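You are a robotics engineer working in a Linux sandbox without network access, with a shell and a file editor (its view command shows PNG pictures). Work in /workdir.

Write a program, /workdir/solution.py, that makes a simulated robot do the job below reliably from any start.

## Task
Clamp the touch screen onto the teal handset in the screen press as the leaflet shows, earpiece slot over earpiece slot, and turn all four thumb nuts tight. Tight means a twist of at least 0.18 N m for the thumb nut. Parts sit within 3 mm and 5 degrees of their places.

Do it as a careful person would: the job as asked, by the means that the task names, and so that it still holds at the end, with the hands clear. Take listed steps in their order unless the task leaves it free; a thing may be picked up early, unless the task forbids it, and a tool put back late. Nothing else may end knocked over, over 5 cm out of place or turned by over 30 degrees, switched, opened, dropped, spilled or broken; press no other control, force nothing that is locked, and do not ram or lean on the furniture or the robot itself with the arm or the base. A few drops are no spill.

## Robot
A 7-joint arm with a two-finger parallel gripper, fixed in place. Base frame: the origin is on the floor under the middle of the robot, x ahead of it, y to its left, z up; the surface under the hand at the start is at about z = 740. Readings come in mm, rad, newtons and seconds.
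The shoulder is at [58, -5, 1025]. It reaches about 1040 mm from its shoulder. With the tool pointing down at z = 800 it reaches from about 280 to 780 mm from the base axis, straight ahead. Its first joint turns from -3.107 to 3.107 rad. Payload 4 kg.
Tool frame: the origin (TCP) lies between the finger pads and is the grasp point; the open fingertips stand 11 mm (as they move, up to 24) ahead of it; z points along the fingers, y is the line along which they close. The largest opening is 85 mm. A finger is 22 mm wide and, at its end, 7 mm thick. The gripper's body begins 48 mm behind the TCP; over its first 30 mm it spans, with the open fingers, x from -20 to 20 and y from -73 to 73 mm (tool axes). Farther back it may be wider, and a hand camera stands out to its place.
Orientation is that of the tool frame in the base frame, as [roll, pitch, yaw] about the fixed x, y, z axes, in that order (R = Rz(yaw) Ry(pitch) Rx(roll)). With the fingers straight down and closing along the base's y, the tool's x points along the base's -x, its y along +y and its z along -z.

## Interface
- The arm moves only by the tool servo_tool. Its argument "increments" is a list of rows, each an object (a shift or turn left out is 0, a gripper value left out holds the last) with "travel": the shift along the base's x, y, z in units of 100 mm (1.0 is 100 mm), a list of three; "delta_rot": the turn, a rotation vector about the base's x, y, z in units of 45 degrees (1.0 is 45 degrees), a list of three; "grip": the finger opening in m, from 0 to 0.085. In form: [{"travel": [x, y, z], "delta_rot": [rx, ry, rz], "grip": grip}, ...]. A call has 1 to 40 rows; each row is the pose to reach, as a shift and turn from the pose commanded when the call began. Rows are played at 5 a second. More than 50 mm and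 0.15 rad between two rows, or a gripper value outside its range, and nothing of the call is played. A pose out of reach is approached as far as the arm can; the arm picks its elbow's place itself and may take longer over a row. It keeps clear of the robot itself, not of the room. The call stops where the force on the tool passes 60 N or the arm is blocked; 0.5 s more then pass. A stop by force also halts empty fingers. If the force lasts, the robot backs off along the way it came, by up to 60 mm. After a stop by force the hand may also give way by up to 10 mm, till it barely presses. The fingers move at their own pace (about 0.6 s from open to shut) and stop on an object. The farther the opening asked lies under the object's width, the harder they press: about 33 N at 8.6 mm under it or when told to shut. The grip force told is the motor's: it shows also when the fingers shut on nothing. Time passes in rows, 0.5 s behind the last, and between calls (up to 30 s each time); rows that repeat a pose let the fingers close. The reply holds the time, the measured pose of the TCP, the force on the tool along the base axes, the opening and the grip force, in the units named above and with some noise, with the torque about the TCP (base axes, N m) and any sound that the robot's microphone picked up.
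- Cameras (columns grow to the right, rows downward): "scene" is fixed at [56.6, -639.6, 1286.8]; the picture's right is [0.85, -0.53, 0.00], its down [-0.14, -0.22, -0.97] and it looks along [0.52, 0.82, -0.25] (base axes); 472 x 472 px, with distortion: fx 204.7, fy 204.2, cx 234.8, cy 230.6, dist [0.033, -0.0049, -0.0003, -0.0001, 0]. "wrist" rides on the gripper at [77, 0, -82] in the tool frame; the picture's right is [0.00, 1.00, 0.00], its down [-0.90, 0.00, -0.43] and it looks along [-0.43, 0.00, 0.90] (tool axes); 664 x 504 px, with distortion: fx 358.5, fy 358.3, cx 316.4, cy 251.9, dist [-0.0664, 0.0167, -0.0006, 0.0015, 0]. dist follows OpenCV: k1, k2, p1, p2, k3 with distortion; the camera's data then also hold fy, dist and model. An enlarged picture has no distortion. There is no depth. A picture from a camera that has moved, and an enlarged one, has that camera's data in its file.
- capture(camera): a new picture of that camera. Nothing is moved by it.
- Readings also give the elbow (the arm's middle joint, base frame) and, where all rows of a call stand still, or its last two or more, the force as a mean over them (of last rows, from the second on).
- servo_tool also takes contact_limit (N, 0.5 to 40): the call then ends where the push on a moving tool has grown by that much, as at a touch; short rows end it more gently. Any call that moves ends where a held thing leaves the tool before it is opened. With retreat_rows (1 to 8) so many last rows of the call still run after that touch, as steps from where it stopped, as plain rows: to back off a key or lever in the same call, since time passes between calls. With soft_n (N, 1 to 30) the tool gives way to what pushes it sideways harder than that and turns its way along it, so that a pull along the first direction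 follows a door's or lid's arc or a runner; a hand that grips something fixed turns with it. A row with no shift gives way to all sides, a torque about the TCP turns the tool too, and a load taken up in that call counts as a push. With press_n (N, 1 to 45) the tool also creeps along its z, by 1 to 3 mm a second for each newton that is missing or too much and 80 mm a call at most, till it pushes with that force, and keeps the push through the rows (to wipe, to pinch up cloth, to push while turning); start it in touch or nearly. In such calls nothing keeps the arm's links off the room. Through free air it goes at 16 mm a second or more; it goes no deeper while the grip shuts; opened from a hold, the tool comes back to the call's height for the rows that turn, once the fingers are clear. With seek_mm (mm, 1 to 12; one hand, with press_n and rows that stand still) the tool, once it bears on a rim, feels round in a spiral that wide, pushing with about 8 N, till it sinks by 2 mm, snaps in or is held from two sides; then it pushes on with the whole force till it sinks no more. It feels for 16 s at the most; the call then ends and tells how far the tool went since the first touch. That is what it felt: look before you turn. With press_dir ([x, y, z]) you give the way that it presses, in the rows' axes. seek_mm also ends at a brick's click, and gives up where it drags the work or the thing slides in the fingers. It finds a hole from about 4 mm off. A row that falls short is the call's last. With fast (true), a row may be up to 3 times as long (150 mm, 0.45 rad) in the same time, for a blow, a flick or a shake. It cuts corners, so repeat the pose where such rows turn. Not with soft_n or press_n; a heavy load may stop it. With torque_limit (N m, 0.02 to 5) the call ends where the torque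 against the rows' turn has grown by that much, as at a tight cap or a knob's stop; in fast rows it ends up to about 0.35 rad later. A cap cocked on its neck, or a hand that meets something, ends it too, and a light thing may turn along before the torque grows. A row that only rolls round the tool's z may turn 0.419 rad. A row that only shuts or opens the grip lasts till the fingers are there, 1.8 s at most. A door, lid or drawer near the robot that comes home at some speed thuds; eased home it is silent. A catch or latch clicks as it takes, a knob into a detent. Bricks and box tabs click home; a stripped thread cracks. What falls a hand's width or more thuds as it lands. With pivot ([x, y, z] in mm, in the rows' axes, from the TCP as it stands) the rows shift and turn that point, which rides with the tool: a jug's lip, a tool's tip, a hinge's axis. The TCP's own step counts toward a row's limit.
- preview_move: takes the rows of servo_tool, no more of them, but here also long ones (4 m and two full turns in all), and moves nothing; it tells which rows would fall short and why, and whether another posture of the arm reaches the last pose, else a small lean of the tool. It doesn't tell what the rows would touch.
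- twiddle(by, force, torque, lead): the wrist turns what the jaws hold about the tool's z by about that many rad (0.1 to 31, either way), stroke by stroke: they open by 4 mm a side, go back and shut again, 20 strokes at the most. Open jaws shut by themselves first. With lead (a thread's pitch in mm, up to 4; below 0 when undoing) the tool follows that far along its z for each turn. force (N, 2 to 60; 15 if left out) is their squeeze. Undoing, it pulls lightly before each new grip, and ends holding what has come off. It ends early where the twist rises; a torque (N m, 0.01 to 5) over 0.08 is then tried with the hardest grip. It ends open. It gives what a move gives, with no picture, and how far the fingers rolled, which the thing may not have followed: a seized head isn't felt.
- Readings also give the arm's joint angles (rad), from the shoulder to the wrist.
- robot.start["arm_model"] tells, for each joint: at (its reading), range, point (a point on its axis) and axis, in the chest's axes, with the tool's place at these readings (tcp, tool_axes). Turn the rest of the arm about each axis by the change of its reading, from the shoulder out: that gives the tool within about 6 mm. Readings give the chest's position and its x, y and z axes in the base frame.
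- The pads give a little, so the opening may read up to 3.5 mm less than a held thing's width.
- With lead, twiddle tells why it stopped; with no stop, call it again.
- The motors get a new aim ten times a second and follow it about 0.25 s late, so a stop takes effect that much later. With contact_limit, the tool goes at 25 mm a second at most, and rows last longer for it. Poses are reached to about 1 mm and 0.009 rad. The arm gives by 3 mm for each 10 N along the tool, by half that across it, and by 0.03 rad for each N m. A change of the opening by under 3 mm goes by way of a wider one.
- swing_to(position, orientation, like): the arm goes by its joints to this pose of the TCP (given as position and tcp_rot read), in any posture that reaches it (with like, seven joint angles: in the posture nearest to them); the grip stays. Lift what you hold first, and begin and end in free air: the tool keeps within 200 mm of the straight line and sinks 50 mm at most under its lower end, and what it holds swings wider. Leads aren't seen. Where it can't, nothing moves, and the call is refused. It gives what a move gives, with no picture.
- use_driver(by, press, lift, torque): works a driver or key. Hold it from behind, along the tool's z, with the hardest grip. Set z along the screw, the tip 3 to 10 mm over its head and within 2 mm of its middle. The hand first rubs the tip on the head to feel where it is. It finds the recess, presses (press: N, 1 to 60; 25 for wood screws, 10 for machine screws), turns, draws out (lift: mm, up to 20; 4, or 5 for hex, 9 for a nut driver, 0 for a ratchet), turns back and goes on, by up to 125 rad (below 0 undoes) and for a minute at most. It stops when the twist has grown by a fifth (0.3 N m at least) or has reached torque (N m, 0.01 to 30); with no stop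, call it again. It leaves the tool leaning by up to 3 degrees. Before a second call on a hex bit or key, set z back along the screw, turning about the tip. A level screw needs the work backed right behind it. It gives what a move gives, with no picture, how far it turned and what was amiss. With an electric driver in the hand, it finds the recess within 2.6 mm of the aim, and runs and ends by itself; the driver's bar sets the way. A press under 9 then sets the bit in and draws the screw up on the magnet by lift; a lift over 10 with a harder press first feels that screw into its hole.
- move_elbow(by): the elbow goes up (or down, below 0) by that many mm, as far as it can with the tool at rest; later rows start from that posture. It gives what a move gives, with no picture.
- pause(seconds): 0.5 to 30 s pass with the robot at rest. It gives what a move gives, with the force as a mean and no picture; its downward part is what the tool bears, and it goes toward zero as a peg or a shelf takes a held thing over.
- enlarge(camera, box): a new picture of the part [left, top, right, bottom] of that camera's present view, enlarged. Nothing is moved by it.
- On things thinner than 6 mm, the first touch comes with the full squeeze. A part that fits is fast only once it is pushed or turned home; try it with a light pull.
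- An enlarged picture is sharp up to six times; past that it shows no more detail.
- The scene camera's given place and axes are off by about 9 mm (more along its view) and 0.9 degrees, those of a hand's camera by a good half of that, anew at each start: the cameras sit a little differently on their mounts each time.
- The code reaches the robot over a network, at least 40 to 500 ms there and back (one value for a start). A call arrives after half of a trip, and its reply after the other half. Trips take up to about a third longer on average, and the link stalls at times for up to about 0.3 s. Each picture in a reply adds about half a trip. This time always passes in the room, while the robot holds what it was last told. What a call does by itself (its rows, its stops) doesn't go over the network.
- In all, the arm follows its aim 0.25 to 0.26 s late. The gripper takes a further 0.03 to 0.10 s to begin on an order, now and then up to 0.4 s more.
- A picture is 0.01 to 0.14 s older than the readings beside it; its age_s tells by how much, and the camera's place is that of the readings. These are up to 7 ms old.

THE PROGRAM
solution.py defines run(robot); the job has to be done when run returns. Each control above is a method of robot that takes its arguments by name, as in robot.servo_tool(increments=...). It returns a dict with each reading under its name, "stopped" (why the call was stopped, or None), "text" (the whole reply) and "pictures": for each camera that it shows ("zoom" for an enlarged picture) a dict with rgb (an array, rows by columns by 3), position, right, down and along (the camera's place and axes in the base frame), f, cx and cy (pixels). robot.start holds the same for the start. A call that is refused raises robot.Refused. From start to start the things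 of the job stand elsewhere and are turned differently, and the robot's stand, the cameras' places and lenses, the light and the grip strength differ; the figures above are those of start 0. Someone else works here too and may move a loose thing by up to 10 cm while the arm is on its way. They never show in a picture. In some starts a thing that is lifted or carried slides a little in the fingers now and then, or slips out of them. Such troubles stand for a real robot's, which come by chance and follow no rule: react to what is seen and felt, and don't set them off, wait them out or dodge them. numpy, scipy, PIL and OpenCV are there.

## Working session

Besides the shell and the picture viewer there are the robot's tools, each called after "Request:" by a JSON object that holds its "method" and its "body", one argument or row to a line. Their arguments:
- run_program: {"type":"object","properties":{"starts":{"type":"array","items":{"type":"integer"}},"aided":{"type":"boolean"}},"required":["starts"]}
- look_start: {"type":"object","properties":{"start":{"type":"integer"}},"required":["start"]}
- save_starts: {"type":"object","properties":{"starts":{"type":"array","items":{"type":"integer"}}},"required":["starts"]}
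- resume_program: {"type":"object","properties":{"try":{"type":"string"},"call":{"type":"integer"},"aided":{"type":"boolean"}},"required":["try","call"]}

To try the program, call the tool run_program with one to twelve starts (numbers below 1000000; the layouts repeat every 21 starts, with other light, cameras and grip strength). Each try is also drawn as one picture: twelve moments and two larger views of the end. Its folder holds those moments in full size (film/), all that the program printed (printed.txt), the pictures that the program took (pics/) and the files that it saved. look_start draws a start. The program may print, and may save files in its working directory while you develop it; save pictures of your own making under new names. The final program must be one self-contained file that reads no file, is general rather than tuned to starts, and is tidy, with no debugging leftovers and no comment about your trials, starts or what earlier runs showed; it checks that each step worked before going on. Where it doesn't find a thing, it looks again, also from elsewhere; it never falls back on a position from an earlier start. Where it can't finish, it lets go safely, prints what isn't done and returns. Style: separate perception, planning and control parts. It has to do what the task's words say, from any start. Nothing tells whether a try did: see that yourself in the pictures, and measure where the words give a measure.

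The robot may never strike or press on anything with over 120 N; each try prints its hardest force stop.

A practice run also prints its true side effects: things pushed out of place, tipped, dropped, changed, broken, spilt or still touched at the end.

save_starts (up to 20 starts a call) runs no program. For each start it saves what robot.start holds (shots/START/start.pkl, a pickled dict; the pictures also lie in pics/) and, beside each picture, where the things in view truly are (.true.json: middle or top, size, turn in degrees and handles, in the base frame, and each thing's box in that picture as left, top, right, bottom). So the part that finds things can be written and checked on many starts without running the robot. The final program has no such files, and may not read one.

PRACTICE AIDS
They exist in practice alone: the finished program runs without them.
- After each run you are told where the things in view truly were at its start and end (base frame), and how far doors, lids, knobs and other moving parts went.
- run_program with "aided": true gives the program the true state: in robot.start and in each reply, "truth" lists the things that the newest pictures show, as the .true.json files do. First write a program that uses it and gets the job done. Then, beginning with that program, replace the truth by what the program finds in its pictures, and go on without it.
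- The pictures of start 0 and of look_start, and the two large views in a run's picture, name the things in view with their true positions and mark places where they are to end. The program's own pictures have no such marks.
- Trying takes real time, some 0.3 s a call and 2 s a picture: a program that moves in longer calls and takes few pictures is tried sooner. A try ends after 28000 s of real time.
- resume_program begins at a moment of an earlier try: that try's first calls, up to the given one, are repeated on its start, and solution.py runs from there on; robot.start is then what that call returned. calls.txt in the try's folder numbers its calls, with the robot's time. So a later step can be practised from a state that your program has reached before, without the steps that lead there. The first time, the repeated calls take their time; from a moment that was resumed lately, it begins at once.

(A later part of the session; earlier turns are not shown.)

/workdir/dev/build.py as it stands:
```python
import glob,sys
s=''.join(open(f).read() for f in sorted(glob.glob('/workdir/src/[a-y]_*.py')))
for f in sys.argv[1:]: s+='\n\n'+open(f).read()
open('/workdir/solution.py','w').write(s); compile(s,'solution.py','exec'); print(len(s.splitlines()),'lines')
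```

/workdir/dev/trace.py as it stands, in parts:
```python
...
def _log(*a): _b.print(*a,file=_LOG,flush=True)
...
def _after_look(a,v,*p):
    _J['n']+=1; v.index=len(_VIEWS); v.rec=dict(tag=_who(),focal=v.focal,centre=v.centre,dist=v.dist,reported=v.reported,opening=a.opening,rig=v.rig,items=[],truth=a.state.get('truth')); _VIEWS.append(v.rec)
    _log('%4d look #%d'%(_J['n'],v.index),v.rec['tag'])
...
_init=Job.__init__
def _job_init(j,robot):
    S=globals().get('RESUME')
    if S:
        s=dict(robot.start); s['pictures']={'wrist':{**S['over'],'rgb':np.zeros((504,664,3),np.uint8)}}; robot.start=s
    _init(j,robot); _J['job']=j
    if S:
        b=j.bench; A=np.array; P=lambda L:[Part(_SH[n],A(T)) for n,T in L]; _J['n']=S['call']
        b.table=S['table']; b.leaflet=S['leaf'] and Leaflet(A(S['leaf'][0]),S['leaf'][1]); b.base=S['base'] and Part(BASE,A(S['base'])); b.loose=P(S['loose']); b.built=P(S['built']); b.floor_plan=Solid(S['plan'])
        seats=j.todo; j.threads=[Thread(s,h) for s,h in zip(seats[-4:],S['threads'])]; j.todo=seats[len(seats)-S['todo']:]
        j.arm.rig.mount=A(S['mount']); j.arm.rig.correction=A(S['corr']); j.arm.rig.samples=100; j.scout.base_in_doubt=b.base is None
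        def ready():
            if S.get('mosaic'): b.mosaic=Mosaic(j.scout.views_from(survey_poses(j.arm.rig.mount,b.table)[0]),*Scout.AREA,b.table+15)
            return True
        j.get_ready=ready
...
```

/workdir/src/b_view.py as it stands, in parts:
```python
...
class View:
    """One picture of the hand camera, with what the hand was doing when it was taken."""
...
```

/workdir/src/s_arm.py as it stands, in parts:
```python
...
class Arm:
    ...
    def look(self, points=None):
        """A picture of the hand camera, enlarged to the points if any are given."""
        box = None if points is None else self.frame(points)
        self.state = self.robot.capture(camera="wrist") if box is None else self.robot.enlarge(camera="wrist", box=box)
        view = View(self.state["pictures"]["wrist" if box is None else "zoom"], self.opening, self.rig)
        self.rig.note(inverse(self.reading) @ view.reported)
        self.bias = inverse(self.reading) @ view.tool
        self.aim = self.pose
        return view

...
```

```bash
cd /workdir && cat src/m_kin.py src/n_plan.py
```

```text
# ======================================================================================
# Planning
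# ======================================================================================

SHOULDER = np.array([60.0, 0.0, 1025.0])
UPPER_ARM, FOREARM, HAND = 420.8, 314.4, 309.5
REACH = 728.0


def downward(yaw):
    """The tool's axes with the fingers straight down and the camera on the side that yaw names."""
    return turn(UP * yaw) @ np.diag([1.0, -1.0, -1.0])


def bearing(point):
    """Azimuth of a point about the shoulder, and its level distance from it."""
    x, y = np.asarray(point)[:2] - SHOULDER[:2]
    return np.arctan2(y, x), np.hypot(x, y)


def stretch(T):
    """Distance from the shoulder to the wrist for a tool pose."""
    return np.linalg.norm(T[..., :3, 3] - HAND * T[..., :3, 2] - SHOULDER, axis=-1)


def joint_angles(T):
    """The arm's joint angles for a tool pose, with the elbow up."""
    wrist = T[:3, 3] - HAND * T[:3, 2] - SHOULDER
    d, azimuth = np.linalg.norm(wrist), np.arctan2(wrist[1], wrist[0])
    outward = np.array([np.cos(azimuth), np.sin(azimuth), 0])
    elbow = np.arccos(np.clip((d * d - UPPER_ARM ** 2 - FOREARM ** 2) / (2 * UPPER_ARM * FOREARM), -1, 1))
    lift = np.arccos(wrist[2] / d) - np.arctan2(FOREARM * np.sin(elbow), UPPER_ARM + FOREARM * np.cos(elbow))
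    forearm = np.sin(lift + elbow) * outward + np.cos(lift + elbow) * UP
    hinge = unit(np.cross(forearm, T[:3, 2]))

    def angle(a, b, axis):
        return np.arctan2(np.cross(a, b) @ axis, a @ b)

    return np.array([azimuth, lift, 0, elbow, angle(np.cross(UP, outward), hinge, -forearm),
                     np.arccos(np.clip(forearm @ T[:3, 2], -1, 1)), angle(hinge, -T[:3, 1], -T[:3, 2])])


def to_polar(T):
    """A tool pose as azimuth, distance, height, and yaw and lean relative to the azimuth."""
    azimuth, distance = bearing(T[:3, 3])
    lean = swing(-UP, T[:3, 2])
    x = turn(-lean) @ T[:3, 0]
    return np.array([azimuth, distance, T[2, 3], wrap(np.arctan2(x[1], x[0]) - azimuth),
                     *(turn(-UP * azimuth) @ lean)[:2]])


def from_polar(azimuth, distance, z, yaw=0.0, side_lean=0.0, back_lean=0.0):
    R = turn(UP * azimuth) @ turn([side_lean, back_lean, 0]) @ downward(yaw)
    return pose((SHOULDER[0] + distance * np.cos(azimuth), SHOULDER[1] + distance * np.sin(azimuth), z), R)


def strain(T, reach=REACH):
    """How awkward a tool pose is for the arm; infinite where it can't be held."""
    length = stretch(T)
    if length > reach:
        return np.inf
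    q, yaw = joint_angles(T), to_polar(T)[3]
    if q[3] > 2.4 or abs(q[4]) > 1.7 or not 0.35 < q[5] < 1.9 or max(abs(q[6]), abs(yaw), 1.5 * abs(q[6] - yaw)) > 2.8:
        return np.inf
    lean = np.arccos(np.clip(-T[2, 2], -1, 1))
    return (lean / 0.5) ** 2 + 0.3 * (q[6] / 2) ** 4 + max(length - 705, 0) / 50


def within_reach(T):
    """The pose, drawn in towards the shoulder if it is too far."""
    wrist = T[:3, 3] - HAND * T[:3, 2] - SHOULDER
    excess = np.hypot(*wrist[:2]) - np.sqrt(max(REACH ** 2 - wrist[2] ** 2, 0))
    return shifted(T, -max(excess, 0) * unit(wrist * (1, 1, 0)))


def path(a, b):
    """Poses that lead round the shoulder from one polar pose to another."""
    d = b - a
    length = abs(d[0]) * max(a[1], b[1]) + np.hypot(d[1], d[2])
    angle = abs(d[0] + d[3]) + np.hypot(d[4], d[5]) + abs(d[0]) * max(np.hypot(*a[4:]), np.hypot(*b[4:]))
    count = max(1, int(np.ceil(max(length / 40, angle / 0.13))))
    return [from_polar(*(a + d * k / count)) for k in range(count + 1)]


def aloft(T, outline, bench):
    """The nearest pose at which the outline of the hand and its load clears the press and the leaflet."""
    T = shifted(T, UP * max(bench.table + STUD_TOP + 28 - apply(T, outline)[:, 2].min(), 0))
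    excess = bench.intrusion(apply(T, outline)) + 15
    if excess > 0:
        T = shifted(T, -excess * unit(bench.leaflet.T[:3, 0] * (1, 1, 0)))
    return within_reach(T)


def viewpoints(point, mount, height, offsets):
    """Tool poses from which the camera faces a point; offsets move it outward and to the left."""
    azimuth, distance = bearing(point)
    R = from_polar(azimuth, distance, 0, back_lean=-np.clip((distance - 560) / 7, 0, 38) * DEG)[:3, :3]
    return [within_reach(shifted(facing(point, R, mount, height), turn(UP * azimuth) @ (*offset, 0)))
            for offset in offsets]


def facing(point, R, mount, height):
    """The tool pose with these axes and at this height that shows a point in the picture, clear of the fingers."""
    camera, ray = R @ mount[:3, 3], R @ (mount[:3, 2] - 0.2 * mount[:3, 1])
    return pose(point + ray * (height + camera[2] - point[2]) / ray[2] - camera, R)


def survey_poses(mount, table):
    """Four rounds of views: over the table, out to its back, from nearer, and about one spot."""
    over = [from_polar(az * DEG, 530, table + 260, 100 * DEG) for az in (0, 21, 42, 63, 84, 103)]
    out = [from_polar(az * DEG, 650, table + 230, back_lean=-32 * DEG) for az in (92, 75, 58, 41, 24, 7, -10)]
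    near = [from_polar(az * DEG, 500, table + 150, -100 * DEG) for az in (-20, 0, 20, 40, 60, 80)]
    spot = from_polar(40 * DEG, 520, table)[:3, 3]
    stances = ((-90, 0, 0), (-90, -25, 0), (-30, 20, -20), (30, -20, -20), (90, 25, 0), (120, 0, 0), (120, -20, 0), (0, 0, 0))
    about = [facing(spot, from_polar(40 * DEG, 520, 0, *np.radians(stance))[:3, :3], mount, table + 135)
             for stance in stances]
    return over, out, near, about


@dataclass(eq=False)
class Seat:
    """A part's place in the base's frame, and the height at which it meets what guides it there."""
    shape: Shape
    T: np.ndarray
    entry: float
    label: str


def leaflet_steps():
    """The seats in the order of the leaflet."""
    seats = [Seat(MOULD, pose(UP * 16), 24, "the mould on its pins")]
    seats += [Seat(shape, pose(UP * z), 44, f"the {shape.name} in the mould")
              for shape, z in ((HANDSET, 24), (SCREEN, 31), (PAD, 34), (PLATE, 40))]
    seats += [Seat(BAR, flat_pose(x, 0, 50, np.pi / 2), STUD_TOP, f"clamp bar {k}") for k, x in ((1, 38), (2, -38))]
    return seats + [Seat(shape, flat_pose(x, y, z), STUD_TOP, f"{shape.name} {k}")
                    for shape, z in ((COLLAR, 62), (NUT, 71)) for k, (x, y) in enumerate(STUDS, 1)]


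def equal_poses(shape, T):
    """The poses that look the same as this one."""
    count = 24 if shape.round else shape.symmetry
    return [spun(T, 2 * np.pi * k / count) for k in range(count)]


def nearest_equal(shape, place, T):
    """Of the poses in which a part fills a place, the one nearest to a pose."""
    if shape.round:
        return pose(place[:3, 3], turn(swing(T[:3, 2], place[:3, 2])) @ T[:3, :3])
    return min(equal_poses(shape, place), key=lambda equal: gap(equal, T)[1])


def fills(part, place):
    """Whether a part lies in a place, well within what the job allows."""
    distance, angle = gap(part.T, nearest_equal(part.shape, place, part.T))
    return distance < 2.2 and angle < (5 if part.shape.round else 3) * DEG


def hand_pose(shape, middle, underside, heading, pitch):
    """The tool pose that grips a part at a point, with the fingers closing level across the heading."""
    R = turn(UP * heading) @ turn([0, pitch, 0]) @ downward(0)
    anchor = np.array([7 * np.tanh(pitch / 0.35), 0, fingertip(shape.grip_width) - 4])
    slope = abs(np.sin(pitch))
    lowest = underside + shape.grip_height - (4 * slope if shape.size[2] < 8 else 0)
    height = lowest + slope * (11 - abs(anchor[0])) + 4 * np.cos(pitch)
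    return pose(np.r_[middle[:2], height] - R @ anchor, R)


def touches(tool, opening, tops, margin):
    """Whether the hand, coming down to a pose, passes within a margin of things whose tops are these points."""
    lowest = apply(tool, hand_corners(opening))[:, 2].min()
    tops = tops[(tops[:, 2] > lowest - margin) & (np.linalg.norm(tops[:, :2] - tool[:2, 3], axis=1) < 150)]
    local, below = apply(inverse(tool), tops), -1e5 * tool[2, :3]
    return len(tops) > 0 and any(solid.hides(local, below, margin).any() for solid in hand_solids(opening))


def crowding(tool, opening, tops, bench, least):
    """A cost for how closely the hand passes other things; infinite under the least margin."""
    corners = apply(tool, hand_corners(opening))
    if bench.intrusion(corners) > -6 or corners[:, 2].min() < bench.table - 8 or touches(tool, opening, tops, least):
        return np.inf
    return 0.8 * touches(tool, opening, tops, least + 2.5)


def release_height(shape, held, target):
    """How far over its target a part has to be let go for the fingertips to stay off what it is to lie on."""
    tip, y = fingertip(shape.grip_width), shape.grip_width / 2
    tips = apply(inverse(held), at_height(box(-11, 11, -y, y), tip))
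    return max(0.4 - tips[:, 2].min(), 0.0)


def release_opening(shape):
    return shape.grip_width + 9


def placing_cost(shape, held, target, tops, bench, margin=4.0):
    """The cost of setting a held part down at a target from above."""
    tool = shifted(target @ inverse(held), UP * release_height(shape, held, target))
    cost = max(strain(tool), strain(shifted(tool, UP * (bench.table + STUD_TOP + 15 - target[2, 3]))))
    if np.isfinite(cost):
        cost += crowding(tool, release_opening(shape), tops[tops[:, 2] > target[2, 3] + 1], bench, margin)
    return cost


@dataclass
class Grasp:
    tool: np.ndarray
    opening: float
    held: np.ndarray  # the part in the tool frame, squared by the pads
    cost: float
    target: np.ndarray = None


PITCHES = np.radians([0, 6, -6, 11, -11, 16, -16, 21, -21, 27, -27, 33, -33, 39, -39, 46, -46, 53, -53, 60, -60])


def grasps(part, pitches, exact):
    """The grasps that the arm can reach. Exact ones leave the part as it lies; others may let the pads square it."""
    shape, T = part.shape, part.T
    on_side = tilt_of(T) > 60 * DEG
    headings = yaw_of(T) + np.linspace(0, 2 * np.pi, 24 if shape.round else 2, endpoint=False)
    skews = [0] if shape.round or exact else np.radians([0, 7, -7, 14, -14])
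    offsets = [0] if shape.round else [0, 8, -8, 16, -16, 24, -24]
    for heading, skew, offset in itertools.product(headings, skews, offsets):
        across = turn(UP * (heading + skew))[:, 1]
        roll = abs(across @ T[:3, 2])
        if (exact and (roll > 0.06 or tilt_of(T) > 7 * DEG)) or (shape.round and roll > 0.2):
            continue
        if shape.round:
            x = unit(np.cross(across, T[:3, 2]))
            squared = pose(T[:3, 3], np.c_[x, np.cross(T[:3, 2], x), T[:3, 2]])
        else:
            squared = turned_about(T, part.middle, swing(T[:3, 1], across * np.sign(across @ T[:3, 1])))
        middle = part.middle + offset * T[:3, 0]
        underside = middle[2] - (shape.radius if on_side else shape.size[2] / 2 * T[2, 2])
        width = (shape.grip_width + 22 * abs(np.sin(skew))) / np.cos(skew) + (0 if shape.round else roll * shape.size[2])
        for pitch in pitches:
            tool = hand_pose(shape, middle, underside, heading + skew, pitch)
            if stretch(tool) < REACH:
                cost = max(strain(tool), strain(shifted(tool, UP * 55)))
                cost += (offset / 20) ** 2 + (skew / 0.12) ** 2 + (5 * roll if shape.round else 0)
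                if np.isfinite(cost):
                    for slack, extra in ((13, 0.0), (7, 0.7)):
                        yield Grasp(tool, width + slack, inverse(tool) @ squared, cost + extra)


def plan_transfer(part, targets, bench, exact, pitches=PITCHES):
    """The best grasp of a part together with one of its targets; None if there is no way."""
    tops, standing = bench.tops(), bench.tops(but=part)
    best, known = None, {}
    for grasp in sorted(grasps(part, pitches, exact), key=lambda g: g.cost):
        if best is not None and grasp.cost >= best.cost:
            break
        key = grasp.held.round(2).tobytes()
        if key not in known:
            known[key] = best_target(part.shape, grasp.held, targets, standing, bench)
        cost, grasp.target = known[key]
        grasp.cost += cost
        if grasp.cost < (np.inf if best is None else best.cost):
            grasp.cost += crowding(grasp.tool, grasp.opening, tops, bench, 1.2)
            if grasp.cost < (np.inf if best is None else best.cost):
                best = grasp
    return best


def best_target(shape, held, targets, tops, bench):
    """The cheapest of the targets for a held part, after its cost."""
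    best = (np.inf, None)
    for least, target in sorted(((strain(T @ inverse(held)), T) for T in targets), key=lambda pair: pair[0]):
        if least >= best[0]:
            break
        best = min(best, (placing_cost(shape, held, target, tops, bench), target), key=lambda pair: pair[0])
    return best


def parking_places(shape, bench, count=24):
    """Level poses on plain, free parts of the table, within easy reach."""
    others = KDTree(np.vstack([part.skin[:, :2] for part in bench.parts]))
    half = shape.size[:2] / 2 + (14 if shape.round else np.array([8, 14]))
    footprint = at_height(patch(box(-half[0], half[0], -half[1], half[1]), 5), 0)
    places = []
    for azimuth, distance in itertools.product(np.arange(-20, 100, 2.5) * DEG, range(380, 661, 20)):
        for yaw in [0] if shape.round else np.radians([45, 90, 135]):
            T = flat_pose(*from_polar(azimuth, distance, 0)[:2, 3], bench.table, azimuth + yaw)
            points = apply(T, footprint)
            if bench.floor_plan.distance(points).max() < 0:
                room = others.query(points[:, :2], distance_upper_bound=30)[0].min()
                if room > 6:
                    colours = bench.mosaic.colour[bench.mosaic.cells(points)]
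                    spread = np.ptp(np.percentile(colours, (2, 98), axis=0), axis=0).max() / (colours.mean() + 20)
                    places.append((spread + 0.01 * max(30 - room, 0) + abs(distance - 540) / 2000, T))
    places = [T for _, T in sorted(places, key=lambda pair: pair[0])]
    if shape.round:
        return [T for place in places[:2] for T in equal_poses(shape, place)]
    return [spun(T, flip) for T in places[:count // 2] for flip in (0, np.pi)]


@dataclass
class Stroke:
    """How the hand turns a nut: its lean, and the headings (in the seat's frame) that it turns from and to."""
    pitch: float
    start: float
    end: float

    def tool(self, nut, heading):
        return nut @ hand_pose(NUT, np.zeros(3), 0, heading, self.pitch)

    def heading(self, nut, tool):
        middle = (self.start + self.end) / 2
        return middle + wrap(yaw_of(inverse(nut) @ tool) - middle)


def plan_stroke(seat, bench):
    """The longest clockwise stroke at a seat with the least lean; None if the seat is out of reach."""
    headings = bearing(seat[:3, 3])[0] - yaw_of(seat) + np.linspace(2.05, -2.05, 83)
    for pitch in -np.radians([0, 6, 11, 16, 21, 27]):
        tools = [Stroke(pitch, 0, 0).tool(seat, heading) for heading in headings]
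        free = [np.isfinite(strain(T, REACH - 10)) and bench.intrusion(apply(T, hand_corners(40))) < -6 for T in tools]
        run = max((list(group) for good, group in itertools.groupby(range(len(free)), free.__getitem__) if good),
                  key=len, default=[0])
        if headings[run[0]] - headings[run[-1]] > 1.9:
            return Stroke(pitch, headings[run[0]], headings[run[-1]])
    return None
```

```bash
cd /workdir && cat src/c_fit.py src/d_find.py src/e_know.py
```

```text
BLURS = (0.8, 1.2, 1.8, 2.7, 4.0, 6.0, 9.0)


@dataclass
class Fit:
    T: np.ndarray
    support: float
    count: int


def edge_profiles(view, points, tangents, reach):
    """Edge strength across each model edge, for offsets up to three times reach (mm) to either side."""
    pixels = view.project(points)
    ahead = view.project(points + 0.2 * tangents) - pixels
    normals = unit(ahead[:, ::-1] * (1, -1))
    scale = view.focal[0] / np.median(apply(inverse(view.camera), points)[:, 2])
    reach = max(reach, 0.8 / scale)
    blur = min(BLURS, key=lambda b: abs(np.log(b / (0.4 * reach * scale))))
    offsets = np.linspace(-3, 3, 25) * reach
    probes = (pixels[:, None] + normals[:, None] * (offsets * scale)[None, :, None]).astype(np.float32)
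    xx, xy, yy = np.moveaxis(cv2.remap(view.tensor(blur), probes, None, cv2.INTER_LINEAR), 2, 0)
    nx, ny = normals[:, :1], normals[:, 1:]
    across = np.maximum(xx * nx * nx + 2 * xy * nx * ny + yy * ny * ny, 0)
    strength = np.sqrt(across) * (across / (xx + yy + 1e-7)) ** 3
    return strength, offsets, normals, scale, reach


def nearest_edges(strength, offsets, reach):
    """For each profile the offset of its most likely edge, and the trust in it."""
    left, middle, right = strength[:, :-2], strength[:, 1:-1], strength[:, 2:]
    merit = np.where((middle >= left) & (middle > right), middle / (middle + 0.12), 0)
    merit = merit * np.exp(-0.5 * (offsets[1:-1] / (1.2 * reach)) ** 2)
    rows, k = np.arange(len(merit)), merit.argmax(axis=1)
    a, b, c = left[rows, k], middle[rows, k], right[rows, k]
    fine = np.clip(0.5 * (a - c) / np.minimum(a - 2 * b + c, -1e-9), -0.5, 0.5)
    return offsets[k + 1] + fine * (offsets[1] - offsets[0]), merit[rows, k]


def visible_edges(shape, T, view, others):
    points, tangents, weights = shape.edges(apply(inverse(T), view.camera[:3, 3]))
    seen = view.sees(apply(T, points), others)
    return points[seen], tangents[seen], weights[seen]


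def fit(shape, start, views, reach, slack=(10, 10, 10, 0.5, 0.5, 0.5), others=(), axes=None, finest=0.25):
    """Moves a part's model until its edges lie on those of the pictures.

    reach is how far (mm) edges are sought at first. slack is the expected departure from the start,
    as shifts along and turns about the given axes, or the part's own.
    """
    T, middle = start.copy(), pose(UP * shape.size[2] / 2)
    frame = np.kron(np.eye(2), np.eye(3) if axes is None else start[:3, :3].T @ axes)
    stiffness = frame / np.square(slack) @ frame.T
    support, count = 0.0, 0
    while True:
        edges = [(view, *visible_edges(shape, T, view, others)) for view in views]
        edges = [edge for edge in edges if len(edge[1]) > 8]
        if not edges:
            return Fit(T, 0.0, 0)
        for _ in range(3):
            off = inverse(start @ middle) @ T @ middle
            H, g = stiffness, -stiffness @ np.r_[off[:3, 3], turn_vector(off)]
            trusts = []
            for view, local, tangents, weights in edges:
                points, tangents = apply(T, local), tangents @ T[:3, :3].T
                strength, offsets, normals, scale, used = edge_profiles(view, points, tangents, reach)
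                error, trust = nearest_edges(strength, offsets, used)
                moved = view.project(points[:, None] + 0.1 * T[:3, :3].T) - view.project(points)[:, None]
                slope = (moved * normals[:, None]).sum(axis=2) / (0.1 * scale)
                J = np.c_[slope, np.cross(local - middle[:3, 3], slope)]
                w = weights * trust / (4 * used ** 2)
                H, g = H + (J.T * w) @ J, g + (J.T * w) @ error
                trusts.append((trust, weights))
            step = np.linalg.solve(H, g)
            T = T @ middle @ pose(step[:3], turn(step[3:])) @ inverse(middle)
        trust, weights = (np.concatenate(column) for column in zip(*trusts))
        support, count = np.average(trust, weights=weights), len(trust)
        if reach <= finest:
            return Fit(T, support, count)
        reach = max(0.6 * reach, finest)


class Mosaic:
    """Views fused into one picture from above, at the height of the parts' tops."""

    STEP = 1.5

    def __init__(self, views, low, high, z):
        self.low, self.z = np.array(low, float), z
        grid = level_grid(low, high, self.STEP, z)
        colour, total = np.zeros(grid.shape, np.float32), np.full(grid.shape[:2], 1e-9, np.float32)
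        edges = np.zeros(grid.shape[:2], np.complex64)
        for view in views:
            image, _, valid = view.from_above(grid)
            sight = view.camera[:3, 3] - grid
            distance = np.linalg.norm(sight, axis=2)
            fade = np.minimum(cv2.distanceTransform(valid.astype(np.uint8), cv2.DIST_L1, 3) / 10, 1)
            weight = (fade * (sight[..., 2] / distance) ** 6 * (300 / distance) ** 2).astype(np.float32)
            xx, xy, yy = np.moveaxis(structure_tensor(image, 0.8), 2, 0)
            strength = np.sqrt(xx + yy)
            edges += weight * (xx - yy + 2j * xy) / (strength * (strength + 0.15) + 1e-6)
            colour += weight[..., None] * image
            total += weight
        self.colour, self.edges, self.seen = colour / total[..., None], edges / total, total > 0.01

    def cells(self, points):
        cells = np.rint((np.asarray(points)[..., :2] - self.low) / self.STEP).astype(int)
        return np.clip(cells[..., 1], 0, self.seen.shape[0] - 1), np.clip(cells[..., 0], 0, self.seen.shape[1] - 1)

    def candidates(self, shape, count):
        """The flat poses at which the outline of a shape's top matches best, with their scores."""
        top = np.abs(shape.points[:, 2] - shape.size[2]) < 1
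        size = [fft.next_fast_len(n) for n in self.seen.shape]
        spectrum = fft.fft2(ndimage.gaussian_filter(self.edges * self.seen, 0.7), size)
        steps = 1 if shape.symmetry > 2 else int(shape.radius * 1.6 / shape.symmetry)
        best, angles = np.zeros(size, np.float32), np.zeros(size, np.float32)
        for yaw in np.arange(steps) * 2 * np.pi / shape.symmetry / steps:
            R = turn(UP * yaw)
            cells = np.rint(shape.points[top] @ R.T / self.STEP).astype(int)
            tangents = shape.tangents[top] @ R.T
            template = np.zeros(size, np.complex64)
            np.add.at(template, (cells[:, 1], cells[:, 0]),
                      -shape.weights[top] * (tangents[:, 0] + 1j * tangents[:, 1]) ** 2)
            score = fft.ifft2(spectrum * np.conj(fft.fft2(template))).real / shape.weights[top].sum()
            angles[score > best] = yaw
            best = np.maximum(best, score)
        rows, columns = np.nonzero((best == ndimage.maximum_filter(best, 11)) & (best > 0.05))
        order = np.argsort(-best[rows, columns])[:count]
        return [(flat_pose(*(self.low + self.STEP * np.array([c, r])), self.z - shape.size[2], angles[r, c]), best[r, c])
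                for r, c in zip(rows[order], columns[order])]


def share_of(tints, colours):
    return np.any([tint.holds(colours) for tint in tints], axis=0).mean()


def likeness(shape, T, views, others=()):
    """How well the views show a part's colours at a pose, from 0 to 1."""
    shares = []
    for spots, tints in shape.marks:
        spots = apply(T, spots)
        colours = np.vstack([view.colours(spots[view.sees(spots, others)]) for view in views])
        if len(colours) > 4:
            shares.append(share_of(tints, colours))
    return np.prod(shares) if shares else 0.0


def best_views(part, views, count):
    """The views that show a part whole, from near and from above."""
    def merit(view):
        sight = view.camera[:3, 3] - part.middle
        return view.sees(part.corners).mean() ** 3 * sight[2] ** 2 / np.linalg.norm(sight) ** 3

    ranked = sorted(((merit(view), k) for k, view in enumerate(views)), reverse=True)
    return [views[k] for score, k in ranked[:count] if score > 0.15 * ranked[0][0]]


def either_way(shape, T):
    """The pose and, for a part whose ends differ, the same end for end."""
    return [T, spun(T, np.pi)] if shape.symmetry == 1 or shape is BASE else [T]


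@dataclass
class Sighting:
    part: Part
    support: float
    likeness: float

    @property
    def merit(self):
        return self.support * min(1.0, 0.3 + self.likeness)

    @property
    def sure(self):
        return self.support > 0.38 and self.likeness > 0.3


def sight(shape, start, views, others, reach, **options):
    result = fit(shape, start, views, reach, others=others, **options)
    return Sighting(Part(shape, result.T), result.support, likeness(shape, result.T, views, others))


def surest(sightings):
    return max(sightings, key=lambda sighting: sighting.merit)


def examine(part, views, others):
    """How a part lies, from close views of its place: flat, unless a tipped pose explains them better."""
    shape, T = part.shape, part.T
    top = UP * shape.size[2]
    level = turned_about(T, apply(T, top), swing(T[:3, 2], UP))
    rigid = (10, 10, 10, 0.002, 0.002 if shape.round else 0.1, 0.5)
    flat = surest(sight(shape, start, views, others, 3.5, slack=rigid) for start in either_way(shape, level))
    T = flat.part.T
    flat = surest([flat] + [sight(shape, shifted(T, UP * z), views, others, 1.5, slack=rigid) for z in (-2.5, 2.5)])
    if shape.round:
        tips = at_height(np.vstack([circle(18 * DEG, sides=4), circle(33 * DEG, sides=8)]), 0)
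    else:
        tips = np.outer([20 * DEG, -20 * DEG], T[:3, 0]) if shape is BAR else []
    tipped = surest(sight(shape, start, views, others, 2.5) for start in (part.T, flat.part.T))
    upward = unit(np.mean([view.camera[:3, 3] for view in views], axis=0) - T[:3, 3])
    for rise in (0, 6, -4, 11):
        if rise == 0 or max(flat.merit, tipped.merit) < (0.6 if shape.round else 0.5):
            starts = [shifted(turned_about(T, apply(T, top), tip), rise * upward) for tip in tips]
            tipped = surest([tipped] + [sight(shape, start, views, others, 2.5) for start in starts])
    tipped = surest([tipped, sight(shape, tipped.part.T, views, others, 1.5)])
    slight = tipped.part.T[:3, 2] @ flat.part.T[:3, 2] > np.cos(3.2 * DEG)
    return tipped if tipped.merit > flat.merit + (0.08 if slight else 0.025) else flat


def coincide(a, b):
    """Whether two sightings claim the same surface."""
    return any(np.mean(KDTree(p.skin).query(q.skin)[0] < 6) > 0.3 for p, q in ((a, b), (b, a)))


def candidate_sightings(shape, mosaic, views, others):
    spots, tints = shape.marks[0]
    for T, score in mosaic.candidates(shape, 25 if shape.round else 6):
        if score > 0.2 and share_of(tints, mosaic.colour[mosaic.cells(apply(T, spots))]) > 0.3:
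            part = Part(shape, T)
            near, beside = best_views(part, views, 5), neighbours(part, others)
            if near:
                yield surest(sight(shape, start, near, beside, 5, slack=(6, 6, 10, 0.2, 0.2, 0.2), finest=0.6)
                             for start in either_way(shape, T))


def neighbours(part, parts):
    return [other for other in parts if other is not part
            and np.linalg.norm(other.middle - part.middle) < other.shape.radius + part.shape.radius + 90]


@dataclass
class Bench:
    """What is known of the workplace."""
    table: float
    leaflet: Leaflet = None
    mosaic: Mosaic = None
    base: Part = None
    loose: list = field(default_factory=list)
    built: list = field(default_factory=list)  # parts in the press, with poses in the base's frame
    bumps: list = field(default_factory=list)  # points at which the fingertips met something unseen
    floor_plan: Solid = None  # the part of the table that is known to be there

    @property
    def press(self):
        if self.base is None:
            return []
        return [self.base] + [Part(part.shape, self.base.T @ part.T) for part in self.built]

    @property
    def parts(self):
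        return self.press + self.loose

    def tops(self, but=None):
        """Points on the tops of all that is in the hand's way."""
        return np.vstack([np.zeros((0, 3)), *self.bumps] + [part.skin for part in self.parts if part is not but])

    def intrusion(self, points):
        return -np.inf if self.leaflet is None else self.leaflet.intrusion(points)

    def recognise(self, wanted, mosaics, views):
        """The parts that best explain the views: at most the wanted number of each shape, the surest first."""
        known, found = self.parts, []
        sightings = [s for shape in wanted for mosaic in mosaics for s in candidate_sightings(shape, mosaic, views, known)]
        for sighting in sorted(sightings, key=lambda s: -s.merit):
            part = sighting.part
            if (sighting.merit > (0.25 if part.shape.round else 0.34) and sighting.likeness > 0.3
                    and sum(other.shape is part.shape for other in found) < wanted[part.shape]
                    and part.T[2, 3] > self.table - 8 and self.intrusion(part.middle) < -8
                    and not any(coincide(part, other) for other in neighbours(part, known + found))):
                found.append(part)
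        return found
```

Request:
{"method": "run_program", "body": {
  "starts": [2,0,7],
  "aided": true
}}

```text
start 2: the program crashed; ended at 5 s after 3 calls; force stops 0; side effects: none; picture: runs/014_start2/film.png
truly, at the start (base frame, mm): press base middle [388.0, 457.0, 779.0], turned 134.0 degrees; alignment mould middle [656.0, 269.0, 759.0], turned 123.0 degrees; glued teal handset middle [95.0, 594.0, 756.0], turned -54.0 degrees; touch screen middle [28.0, 545.0, 754.0], turned -54.0 degrees; silicone pad middle [229.0, 692.0, 756.0], turned -54.0 degrees; pressure plate middle [162.0, 643.0, 758.0], turned -54.0 degrees; clamp bar middle [230.0, 347.0, 746.0], turned 27.0 degrees; clamp bar middle [362.0, 215.0, 751.0], turned 73.0 degrees; nylon collar middle [360.0, 115.0, 744.0], turned 77.0 degrees; nylon collar middle [441.0, 71.0, 748.0], turned 15.0 degrees; nylon collar middle [431.0, 318.0, 744.0], turned -134.0 degrees; nylon collar middle [552.0, 390.0, 749.0], turned 121.0 degrees; thumb nut middle [279.0, 197.0, 746.0], turned -133.0 degrees; thumb nut middle [516.0, 17.0, 747.0], turned 167.0 degrees; thumb nut middle [586.0, 446.0, 746.0], turned 11.0 degrees; thumb nut middle [581.0, 39.0, 746.0], turned -29.0 degrees
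truly, at the end (base frame, mm): press base middle [388.0, 457.0, 779.0], turned 134.0 degrees; alignment mould middle [656.0, 269.0, 759.0], turned 123.0 degrees; glued teal handset middle [95.0, 594.0, 756.0], turned -54.0 degrees; touch screen middle [28.0, 545.0, 754.0], turned -54.0 degrees; silicone pad middle [229.0, 692.0, 756.0], turned -54.0 degrees; pressure plate middle [162.0, 643.0, 758.0], turned -54.0 degrees; clamp bar middle [230.0, 347.0, 746.0], turned 27.0 degrees; clamp bar middle [362.0, 215.0, 751.0], turned 73.0 degrees; nylon collar middle [360.0, 115.0, 744.0], turned 77.0 degrees; nylon collar middle [441.0, 71.0, 748.0], turned 15.0 degrees; thumb nut middle [279.0, 197.0, 746.0], turned -133.0 degrees; thumb nut middle [516.0, 17.0, 747.0], turned 167.0 degrees; thumb nut middle [581.0, 39.0, 746.0], turned -29.0 degrees; clamp parts board middle [527.0, 216.0, 742.0], turned -45.0 degrees
Traceback (most recent call last):
  File "solution.py", line 1905, in run
    try: _run(robot)
         ~~~~^^^^^^^
  File "solution.py", line 1817, in run
    job.work()
    ~~~~~~~~^^
  File "solution.py", line 1795, in work
    self.persist(self.get_ready)
    ~~~~~~~~~~~~^^^^^^^^^^^^^^^^
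  File "solution.py", line 1719, in persist
    if step(*arguments):
       ~~~~^^^^^^^^^^^^
  File "solution.py", line 1733, in get_ready
    self.scout.survey({**self.wanted, BASE: 1})
    ~~~~~~~~~~~~~~~~~^^^^^^^^^^^^^^^^^^^^^^^^^^
  File "solution.py", line 1340, in survey
    rounds = [self.views_from(poses) for poses in survey_poses(rig.mount, bench.table)]
              ~~~~~~~~~~~~~~~^^^^^^^
  File "solution.py", line 1334, in views_from
    views.append(self.arm.look(points))
                 ~~~~~~~~~~~~~^^^^^^^^
  File "solution.py", line 1838, in g
    r=f(self,*a,**k)
  File "solution.py", line 1301, in look
    view = View(self.state["pictures"]["wrist" if box is None else "zoom"], self.opening, self.rig)
                                                                            ^^^^^^^^^^^^
  File "solution.py", line 1210, in opening
    return float(np.clip(self.state["width"], 0, 85))
                         ~~~~~~~~~~^^^^^^^^^
KeyError: 'width'

start 0: the program crashed; ended at 6 s after 4 calls; force stops 0; side effects: none; picture: runs/014_start0/film.png
truly, at the start (base frame, mm): press base middle [586.0, 355.0, 779.0], turned -92.0 degrees; alignment mould middle [677.0, 125.0, 759.0], turned 175.0 degrees; glued teal handset middle [491.0, 620.0, 756.0], turned -92.0 degrees; touch screen middle [408.0, 623.0, 754.0], turned -92.0 degrees; silicone pad middle [657.0, 613.0, 756.0], turned -92.0 degrees; pressure plate middle [574.0, 616.0, 758.0], turned -92.0 degrees; clamp bar middle [421.0, 287.0, 746.0], turned -62.0 degrees; clamp bar middle [459.0, 93.0, 751.0], turned 89.0 degrees; nylon collar middle [415.0, -132.0, 744.0], turned -102.0 degrees; nylon collar middle [538.0, -2.0, 749.0], turned 169.0 degrees; nylon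 collar middle [474.0, 209.0, 748.0], turned 121.0 degrees; nylon collar middle [773.0, 235.0, 744.0], turned 27.0 degrees; thumb nut middle [529.0, -81.0, 746.0], turned 172.0 degrees; thumb nut middle [582.0, -84.0, 746.0], turned 135.0 degrees; thumb nut middle [664.0, -39.0, 751.0], turned 37.0 degrees; thumb nut middle [720.0, 17.0, 746.0], turned -144.0 degrees
truly, at the end (base frame, mm): press base middle [586.0, 355.0, 779.0], turned -92.0 degrees; alignment mould middle [677.0, 125.0, 759.0], turned 175.0 degrees; glued teal handset middle [491.0, 620.0, 756.0], turned -92.0 degrees; touch screen middle [408.0, 623.0, 754.0], turned -92.0 degrees; silicone pad middle [657.0, 613.0, 756.0], turned -92.0 degrees; pressure plate middle [574.0, 616.0, 758.0], turned -92.0 degrees; clamp bar middle [421.0, 287.0, 746.0], turned -62.0 degrees; clamp bar middle [459.0, 93.0, 751.0], turned 89.0 degrees; nylon collar middle [415.0, -132.0, 744.0], turned -102.0 degrees; nylon collar middle [538.0, -2.0, 749.0], turned 169.0 degrees; thumb nut middle [529.0, -81.0, 746.0], turned 172.0 degrees; thumb nut middle [582.0, -84.0, 746.0], turned 135.0 degrees; thumb nut middle [664.0, -39.0, 751.0], turned 37.0 degrees; thumb nut middle [720.0, 17.0, 746.0], turned -144.0 degrees; clamp parts board middle [525.0, 80.0, 742.0], turned -90.0 degrees; orange cloth middle [819.0, 29.0, 757.0], its own corners [[802.0, 2.0, 741.0], [832.0, -61.0, 741.0], [839.0, -32.0, 767.0], [812.0, 16.0, 800.0]], 16% lying open
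Traceback (most recent call last):
  File "solution.py", line 1905, in run
    try: _run(robot)
         ~~~~^^^^^^^
  File "solution.py", line 1817, in run
    job.work()
    ~~~~~~~~^^
  File "solution.py", line 1795, in work
    self.persist(self.get_ready)
    ~~~~~~~~~~~~^^^^^^^^^^^^^^^^
  File "solution.py", line 1719, in persist
    if step(*arguments):
       ~~~~^^^^^^^^^^^^
  File "solution.py", line 1733, in get_ready
    self.scout.survey({**self.wanted, BASE: 1})
    ~~~~~~~~~~~~~~~~~^^^^^^^^^^^^^^^^^^^^^^^^^^
  File "solution.py", line 1340, in survey
    rounds = [self.views_from(poses) for poses in survey_poses(rig.mount, bench.table)]
              ~~~~~~~~~~~~~~~^^^^^^^
  File "solution.py", line 1334, in views_from
    views.append(self.arm.look(points))
                 ~~~~~~~~~~~~~^^^^^^^^
  File "solution.py", line 1838, in g
    r=f(self,*a,**k)
  File "solution.py", line 1301, in look
    view = View(self.state["pictures"]["wrist" if box is None else "zoom"], self.opening, self.rig)
                                                                            ^^^^^^^^^^^^
  File "solution.py", line 1210, in opening
    return float(np.clip(self.state["width"], 0, 85))
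                         ~~~~~~~~~~^^^^^^^^^
KeyError: 'width'

start 7: the program crashed; ended at 6 s after 3 calls; force stops 0; side effects: none; picture: runs/014_start7/film.png
truly, at the start (base frame, mm): press base middle [463.0, 484.0, 781.0], turned -144.0 degrees; alignment mould middle [679.0, 351.0, 759.0], turned 86.0 degrees; glued teal handset middle [111.0, 652.0, 756.0], turned -52.0 degrees; touch screen middle [46.0, 600.0, 754.0], turned -52.0 degrees; silicone pad middle [241.0, 755.0, 756.0], turned -52.0 degrees; pressure plate middle [176.0, 703.0, 758.0], turned -52.0 degrees; clamp bar middle [394.0, 276.0, 751.0], turned -36.0 degrees; clamp bar middle [468.0, 289.0, 751.0], turned -45.0 degrees; nylon collar middle [650.0, 133.0, 744.0], turned -41.0 degrees; nylon collar middle [550.0, 17.0, 744.0], turned -4.0 degrees; nylon collar middle [595.0, 240.0, 749.0], turned -99.0 degrees; thumb nut middle [358.0, 364.0, 746.0], turned 40.0 degrees; thumb nut middle [465.0, 167.0, 751.0], turned -31.0 degrees; thumb nut middle [397.0, 170.0, 746.0], turned -27.0 degrees; thumb nut middle [266.0, 317.0, 746.0], turned -59.0 degrees; layer parts board middle [138.0, 673.0, 746.0], turned -52.0 degrees
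truly, at the end (base frame, mm): press base middle [463.0, 484.0, 781.0], turned -144.0 degrees; alignment mould middle [679.0, 351.0, 759.0], turned 86.0 degrees; glued teal handset middle [111.0, 652.0, 756.0], turned -52.0 degrees; touch screen middle [46.0, 600.0, 754.0], turned -52.0 degrees; silicone pad middle [241.0, 755.0, 756.0], turned -52.0 degrees; pressure plate middle [176.0, 703.0, 758.0], turned -52.0 degrees; clamp bar middle [394.0, 276.0, 751.0], turned -36.0 degrees; clamp bar middle [468.0, 289.0, 751.0], turned -45.0 degrees; nylon collar middle [650.0, 133.0, 744.0], turned -41.0 degrees; nylon collar middle [550.0, 17.0, 744.0], turned -4.0 degrees; nylon collar middle [576.0, 67.0, 744.0], turned 45.0 degrees; thumb nut middle [465.0, 167.0, 751.0], turned -31.0 degrees; thumb nut middle [397.0, 170.0, 746.0], turned -27.0 degrees; clamp parts board middle [527.0, 286.0, 742.0], turned -45.0 degrees
Traceback (most recent call last):
  File "solution.py", line 1905, in run
    try: _run(robot)
         ~~~~^^^^^^^
  File "solution.py", line 1817, in run
    job.work()
    ~~~~~~~~^^
  File "solution.py", line 1795, in work
    self.persist(self.get_ready)
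    ~~~~~~~~~~~~^^^^^^^^^^^^^^^^
  File "solution.py", line 1719, in persist
    if step(*arguments):
       ~~~~^^^^^^^^^^^^
  File "solution.py", line 1733, in get_ready
    self.scout.survey({**self.wanted, BASE: 1})
    ~~~~~~~~~~~~~~~~~^^^^^^^^^^^^^^^^^^^^^^^^^^
  File "solution.py", line 1340, in survey
    rounds = [self.views_from(poses) for poses in survey_poses(rig.mount, bench.table)]
              ~~~~~~~~~~~~~~~^^^^^^^
  File "solution.py", line 1334, in views_from
    views.append(self.arm.look(points))
                 ~~~~~~~~~~~~~^^^^^^^^
  File "solution.py", line 1838, in g
    r=f(self,*a,**k)
  File "solution.py", line 1301, in look
    view = View(self.state["pictures"]["wrist" if box is None else "zoom"], self.opening, self.rig)
                                                                            ^^^^^^^^^^^^
  File "solution.py", line 1210, in opening
    return float(np.clip(self.state["width"], 0, 85))
                         ~~~~~~~~~~^^^^^^^^^
KeyError: 'width'
```

```bash
cd /workdir && grep -n "def look" -A16 dev/ctl0.py | head -40; cat runs/014_start2/calls.txt | cut -c1-300; cat runs/014_start2/trace.txt | head -5; cat src/b_view.py | sed -n 1,110p
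```

```text
1 0.8 s servo_tool
2 4.5 s servo_tool
3 4.6 s capture
   1    0.8 free_hand/rise/travel         r1 [ 329.6  320.4 1075. ] y-180 F [-0.26  0.07 -0.21] Mz 0.03 w 85.4 gf 0.1  
   2    4.5 survey/views_from/travel      r16 [590.6  -0.1 999.7] y100 F [-0.1  0.1  0.5] Mz 0.01 w 85.4 gf 0.0  
Traceback (most recent call last):
  File "solution.py", line 1905, in run
    try: _run(robot)


# ======================================================================================
# Perception
# ======================================================================================

class View:
    """One picture of the hand camera, with what the hand was doing when it was taken."""

    def __init__(self, picture, opening, rig):
        self.rgb = picture["rgb"]
        self.focal = np.array([picture["f"], picture.get("fy", picture["f"])], float)
        self.centre = np.array([picture["cx"], picture["cy"]], float)
        self.dist = np.array(picture.get("dist", np.zeros(5)), float)
        self.reported = reported_camera(picture)
        self.rig = rig
        self.size = np.array(self.rgb.shape[1::-1])
        self.fingers, self._tensors = finger_solids(round(opening, 1)), {}

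    @property
    def camera(self):
        return self.reported @ self.rig.correction

    @property
    def tool(self):
        return self.reported @ inverse(self.rig.mount)

    def project(self, points):
        q = apply(inverse(self.camera), points)
        depth = np.maximum(q[..., 2], 1.0)
        x, y = np.clip(q[..., 0] / depth, -2, 2), np.clip(q[..., 1] / depth, -2, 2)
        k1, k2, p1, p2, k3 = self.dist
        r = x * x + y * y
        bounded = np.minimum(r, 1.6)
        g = 1 + bounded * (k1 + bounded * (k2 + bounded * k3))
        bent = np.stack([x * g + 2 * p1 * x * y + p2 * (r + 2 * x * x),
                         y * g + p1 * (r + 2 * y * y) + 2 * p2 * x * y], axis=-1)
        return bent * self.focal + self.centre

    def rays(self, pixels):
        """Unit sight lines through pixels, in the camera's frame."""
        K = np.array([[self.focal[0], 0, self.centre[0]], [0, self.focal[1], self.centre[1]], [0, 0, 1]])
        flat = cv2.undistortPoints(np.asarray(pixels, float).reshape(-1, 1, 2), K, self.dist).reshape(-1, 2)
        return unit(at_height(flat, 1))

    def inside(self, pixels, margin=3):
        return np.all((pixels > margin) & (pixels < self.size - 1 - margin), axis=-1)

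    def finger_mask(self):
        mask = np.zeros(self.rgb.shape[:2], np.uint8)
        for solid in self.fingers:
            outline = cv2.convexHull(self.project(apply(self.tool, solid.corners)).astype(np.int32))
            cv2.fillConvexPoly(mask, outline, 1)
        return cv2.dilate(mask, np.ones((25, 25), np.uint8))

    def sees(self, points, others=()):
        """Whether each point is in the picture and hidden neither by the fingers nor by other things."""
        seen = self.inside(self.project(points))
        eye = self.camera[:3, 3]
        for solids, T in [(self.fingers, self.tool)] + [(part.shape.solids, part.T) for part in others]:
            back = inverse(T)
            local, local_eye = apply(back, points), apply(back, eye)
            for solid in solids:
                seen &= ~solid.hides(local, local_eye, grow=0.6 if solids is self.fingers else 0.0)
        return seen

    def colours(self, points):
        columns, rows = np.rint(self.project(points)).astype(int).T
        return self.rgb[rows, columns]

    def from_above(self, grid):
        """The picture resampled on a grid of points, the pixels it came from, and where it is valid."""
        pixels = self.project(grid).astype(np.float32)
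        image = cv2.remap(self.rgb, pixels, None, cv2.INTER_LINEAR, borderMode=cv2.BORDER_REPLICATE)
        covered = cv2.remap(self.finger_mask(), pixels, None, cv2.INTER_NEAREST)
        return image, pixels, self.inside(pixels) & (covered == 0)

    def tensor(self, blur):
        """The colour gradient's structure tensor at a blur (pixels), in contrast per blur width."""
        if blur not in self._tensors:
            self._tensors[blur] = structure_tensor(self.rgb, blur)
        return self._tensors[blur]


def reported_camera(picture):
    u, _, vt = np.linalg.svd(np.c_[picture["right"], picture["down"], picture["along"]])
    return pose(picture["position"], u @ vt)


def structure_tensor(rgb, blur):
    mix = np.array([[0.3, 0.4, 0.3], [0.8, -0.8, 0], [0.45, 0.45, -0.9]], np.float32)
    level = cv2.GaussianBlur(cv2.transform(np.log(rgb.astype(np.float32) + 25), mix), (0, 0), blur)
    gain = 2.5 * np.hypot(blur, 0.8) / 8
    gx, gy = (cv2.Sobel(level, cv2.CV_32F, *order, scale=gain) for order in ((1, 0), (0, 1)))
    return np.dstack([cv2.transform(a * b, np.ones((1, 3), np.float32)) for a, b in ((gx, gx), (gx, gy), (gy, gy))])


def level_grid(low, high, step, z):
    x, y = np.meshgrid(np.arange(low[0], high[0], step), np.arange(low[1], high[1], step))
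    return np.dstack([x, y, np.full_like(x, z, dtype=float)])


@dataclass
class Rig:
    """The hand camera: its stated place on the tool, and the correction that its pictures call for."""
    mount: np.ndarray
    correction: np.ndarray = field(default_factory=pose)
    samples: int = 0

    def note(self, mount):
```

```bash
cd /workdir && python3 - <<'E'
import re
p='src/s_arm.py'; s=open(p).read()
s=s.replace('''        self.state = self.robot.capture(camera="wrist") if box is None else self.robot.enlarge(camera="wrist", box=box)
        view = View(self.state["pictures"]["wrist" if box is None else "zoom"], self.opening, self.rig)
''','''        reply = self.robot.capture(camera="wrist") if box is None else self.robot.enlarge(camera="wrist", box=box)
        view = View(reply["pictures"]["wrist" if box is None else "zoom"], self.opening, self.rig)
''')
open(p,'w').write(s)
p='dev/trace.py'; s=open(p).read()
s=s.replace("truth=a.state.get('truth'))","truth=_J.get('truth'))")
s=s.replace('''    _init(j,robot); _J['job']=j
''','''    class _R:
        def __getattr__(self,n):
            f=getattr(robot,n)
            if n not in('capture','enlarge'): return f
            def g(**k):
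                r=f(**k); _J['truth']=r.get('truth')
                if not _J.get(n): _J[n]=1; _log('keys',n,list(r))
                return r
            return g
    _init(j,_R()); _J['job']=j
''')
open(p,'w').write(s)
E
python3 dev/build.py dev/trace.py
```

```text
1916 lines
```

Request:
{"method": "run_program", "body": {
  "starts": [2],
  "aided": true
}}

```text
start 2: the program ran to its end; ended at 852 s after 586 calls; force stops 0; side effects: none; picture: runs/015_start2/film.png
truly, at the start (base frame, mm): press base middle [388.0, 457.0, 779.0], turned 134.0 degrees; alignment mould middle [656.0, 269.0, 759.0], turned 123.0 degrees; glued teal handset middle [95.0, 594.0, 756.0], turned -54.0 degrees; touch screen middle [28.0, 545.0, 754.0], turned -54.0 degrees; silicone pad middle [229.0, 692.0, 756.0], turned -54.0 degrees; pressure plate middle [162.0, 643.0, 758.0], turned -54.0 degrees; clamp bar middle [230.0, 347.0, 746.0], turned 27.0 degrees; clamp bar middle [362.0, 215.0, 751.0], turned 73.0 degrees; nylon collar middle [360.0, 115.0, 744.0], turned 77.0 degrees; nylon collar middle [441.0, 71.0, 748.0], turned 15.0 degrees; nylon collar middle [431.0, 318.0, 744.0], turned -134.0 degrees; nylon collar middle [552.0, 390.0, 749.0], turned 121.0 degrees; thumb nut middle [279.0, 197.0, 746.0], turned -133.0 degrees; thumb nut middle [516.0, 17.0, 747.0], turned 167.0 degrees; thumb nut middle [586.0, 446.0, 746.0], turned 11.0 degrees; thumb nut middle [581.0, 39.0, 746.0], turned -29.0 degrees
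truly, at the end (base frame, mm): press base middle [387.0, 455.0, 779.0], turned 133.0 degrees; alignment mould middle [387.0, 455.0, 770.0], turned -46.0 degrees; glued teal handset middle [387.0, 455.0, 767.0], turned 134.0 degrees; touch screen middle [387.0, 455.0, 772.0], turned 134.0 degrees; silicone pad middle [387.0, 455.0, 777.0], turned -46.0 degrees; pressure plate middle [387.0, 456.0, 785.0], turned -46.0 degrees; clamp bar middle [360.0, 484.0, 796.0], turned -47.0 degrees; clamp bar middle [413.0, 429.0, 796.0], turned 133.0 degrees; nylon collar middle [375.0, 393.0, 806.0], turned 123.0 degrees; nylon collar middle [398.0, 519.0, 806.0], turned 68.0 degrees; nylon collar middle [451.0, 463.0, 806.0], turned -131.0 degrees; nylon collar middle [323.0, 448.0, 806.0], turned 148.0 degrees; thumb nut middle [279.0, 197.0, 746.0], turned -133.0 degrees; thumb nut middle [323.0, 448.0, 818.0], turned 75.0 degrees; thumb nut middle [451.0, 463.0, 822.0], turned -37.0 degrees; thumb nut middle [581.0, 39.0, 746.0], turned -29.0 degrees
148 In place: the mould on its pins.
178 In place: the handset in the mould.
208 In place: the screen in the mould.
262 Setback: the pad doesn't go into its place.
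314 In place: the pad in the mould.
341 In place: the plate in the mould.
368 In place: clamp bar 1.
395 In place: clamp bar 2.
421 In place: collar 1.
445 In place: collar 2.
474 In place: collar 3.
526 In place: collar 4.
568 In place: nut 1.
697 Setback: a part is stuck in the press.
718 Setback: a part is stuck in the press.
735 Setback: a part is stuck in the press.
751 Setback: a part is stuck in the press.
767 Setback: a part is stuck in the press.
784 Setback: a part is stuck in the press.
801 Setback: a part is stuck in the press.
818 Setback: a part is stuck in the press.
833 Setback: a part is stuck in the press.
849 Setback: a part is stuck in the press.
849 Stopping: a step has failed too often.
852 Not done: nut 2, nut 3, nut 4, tightening the nuts.
```

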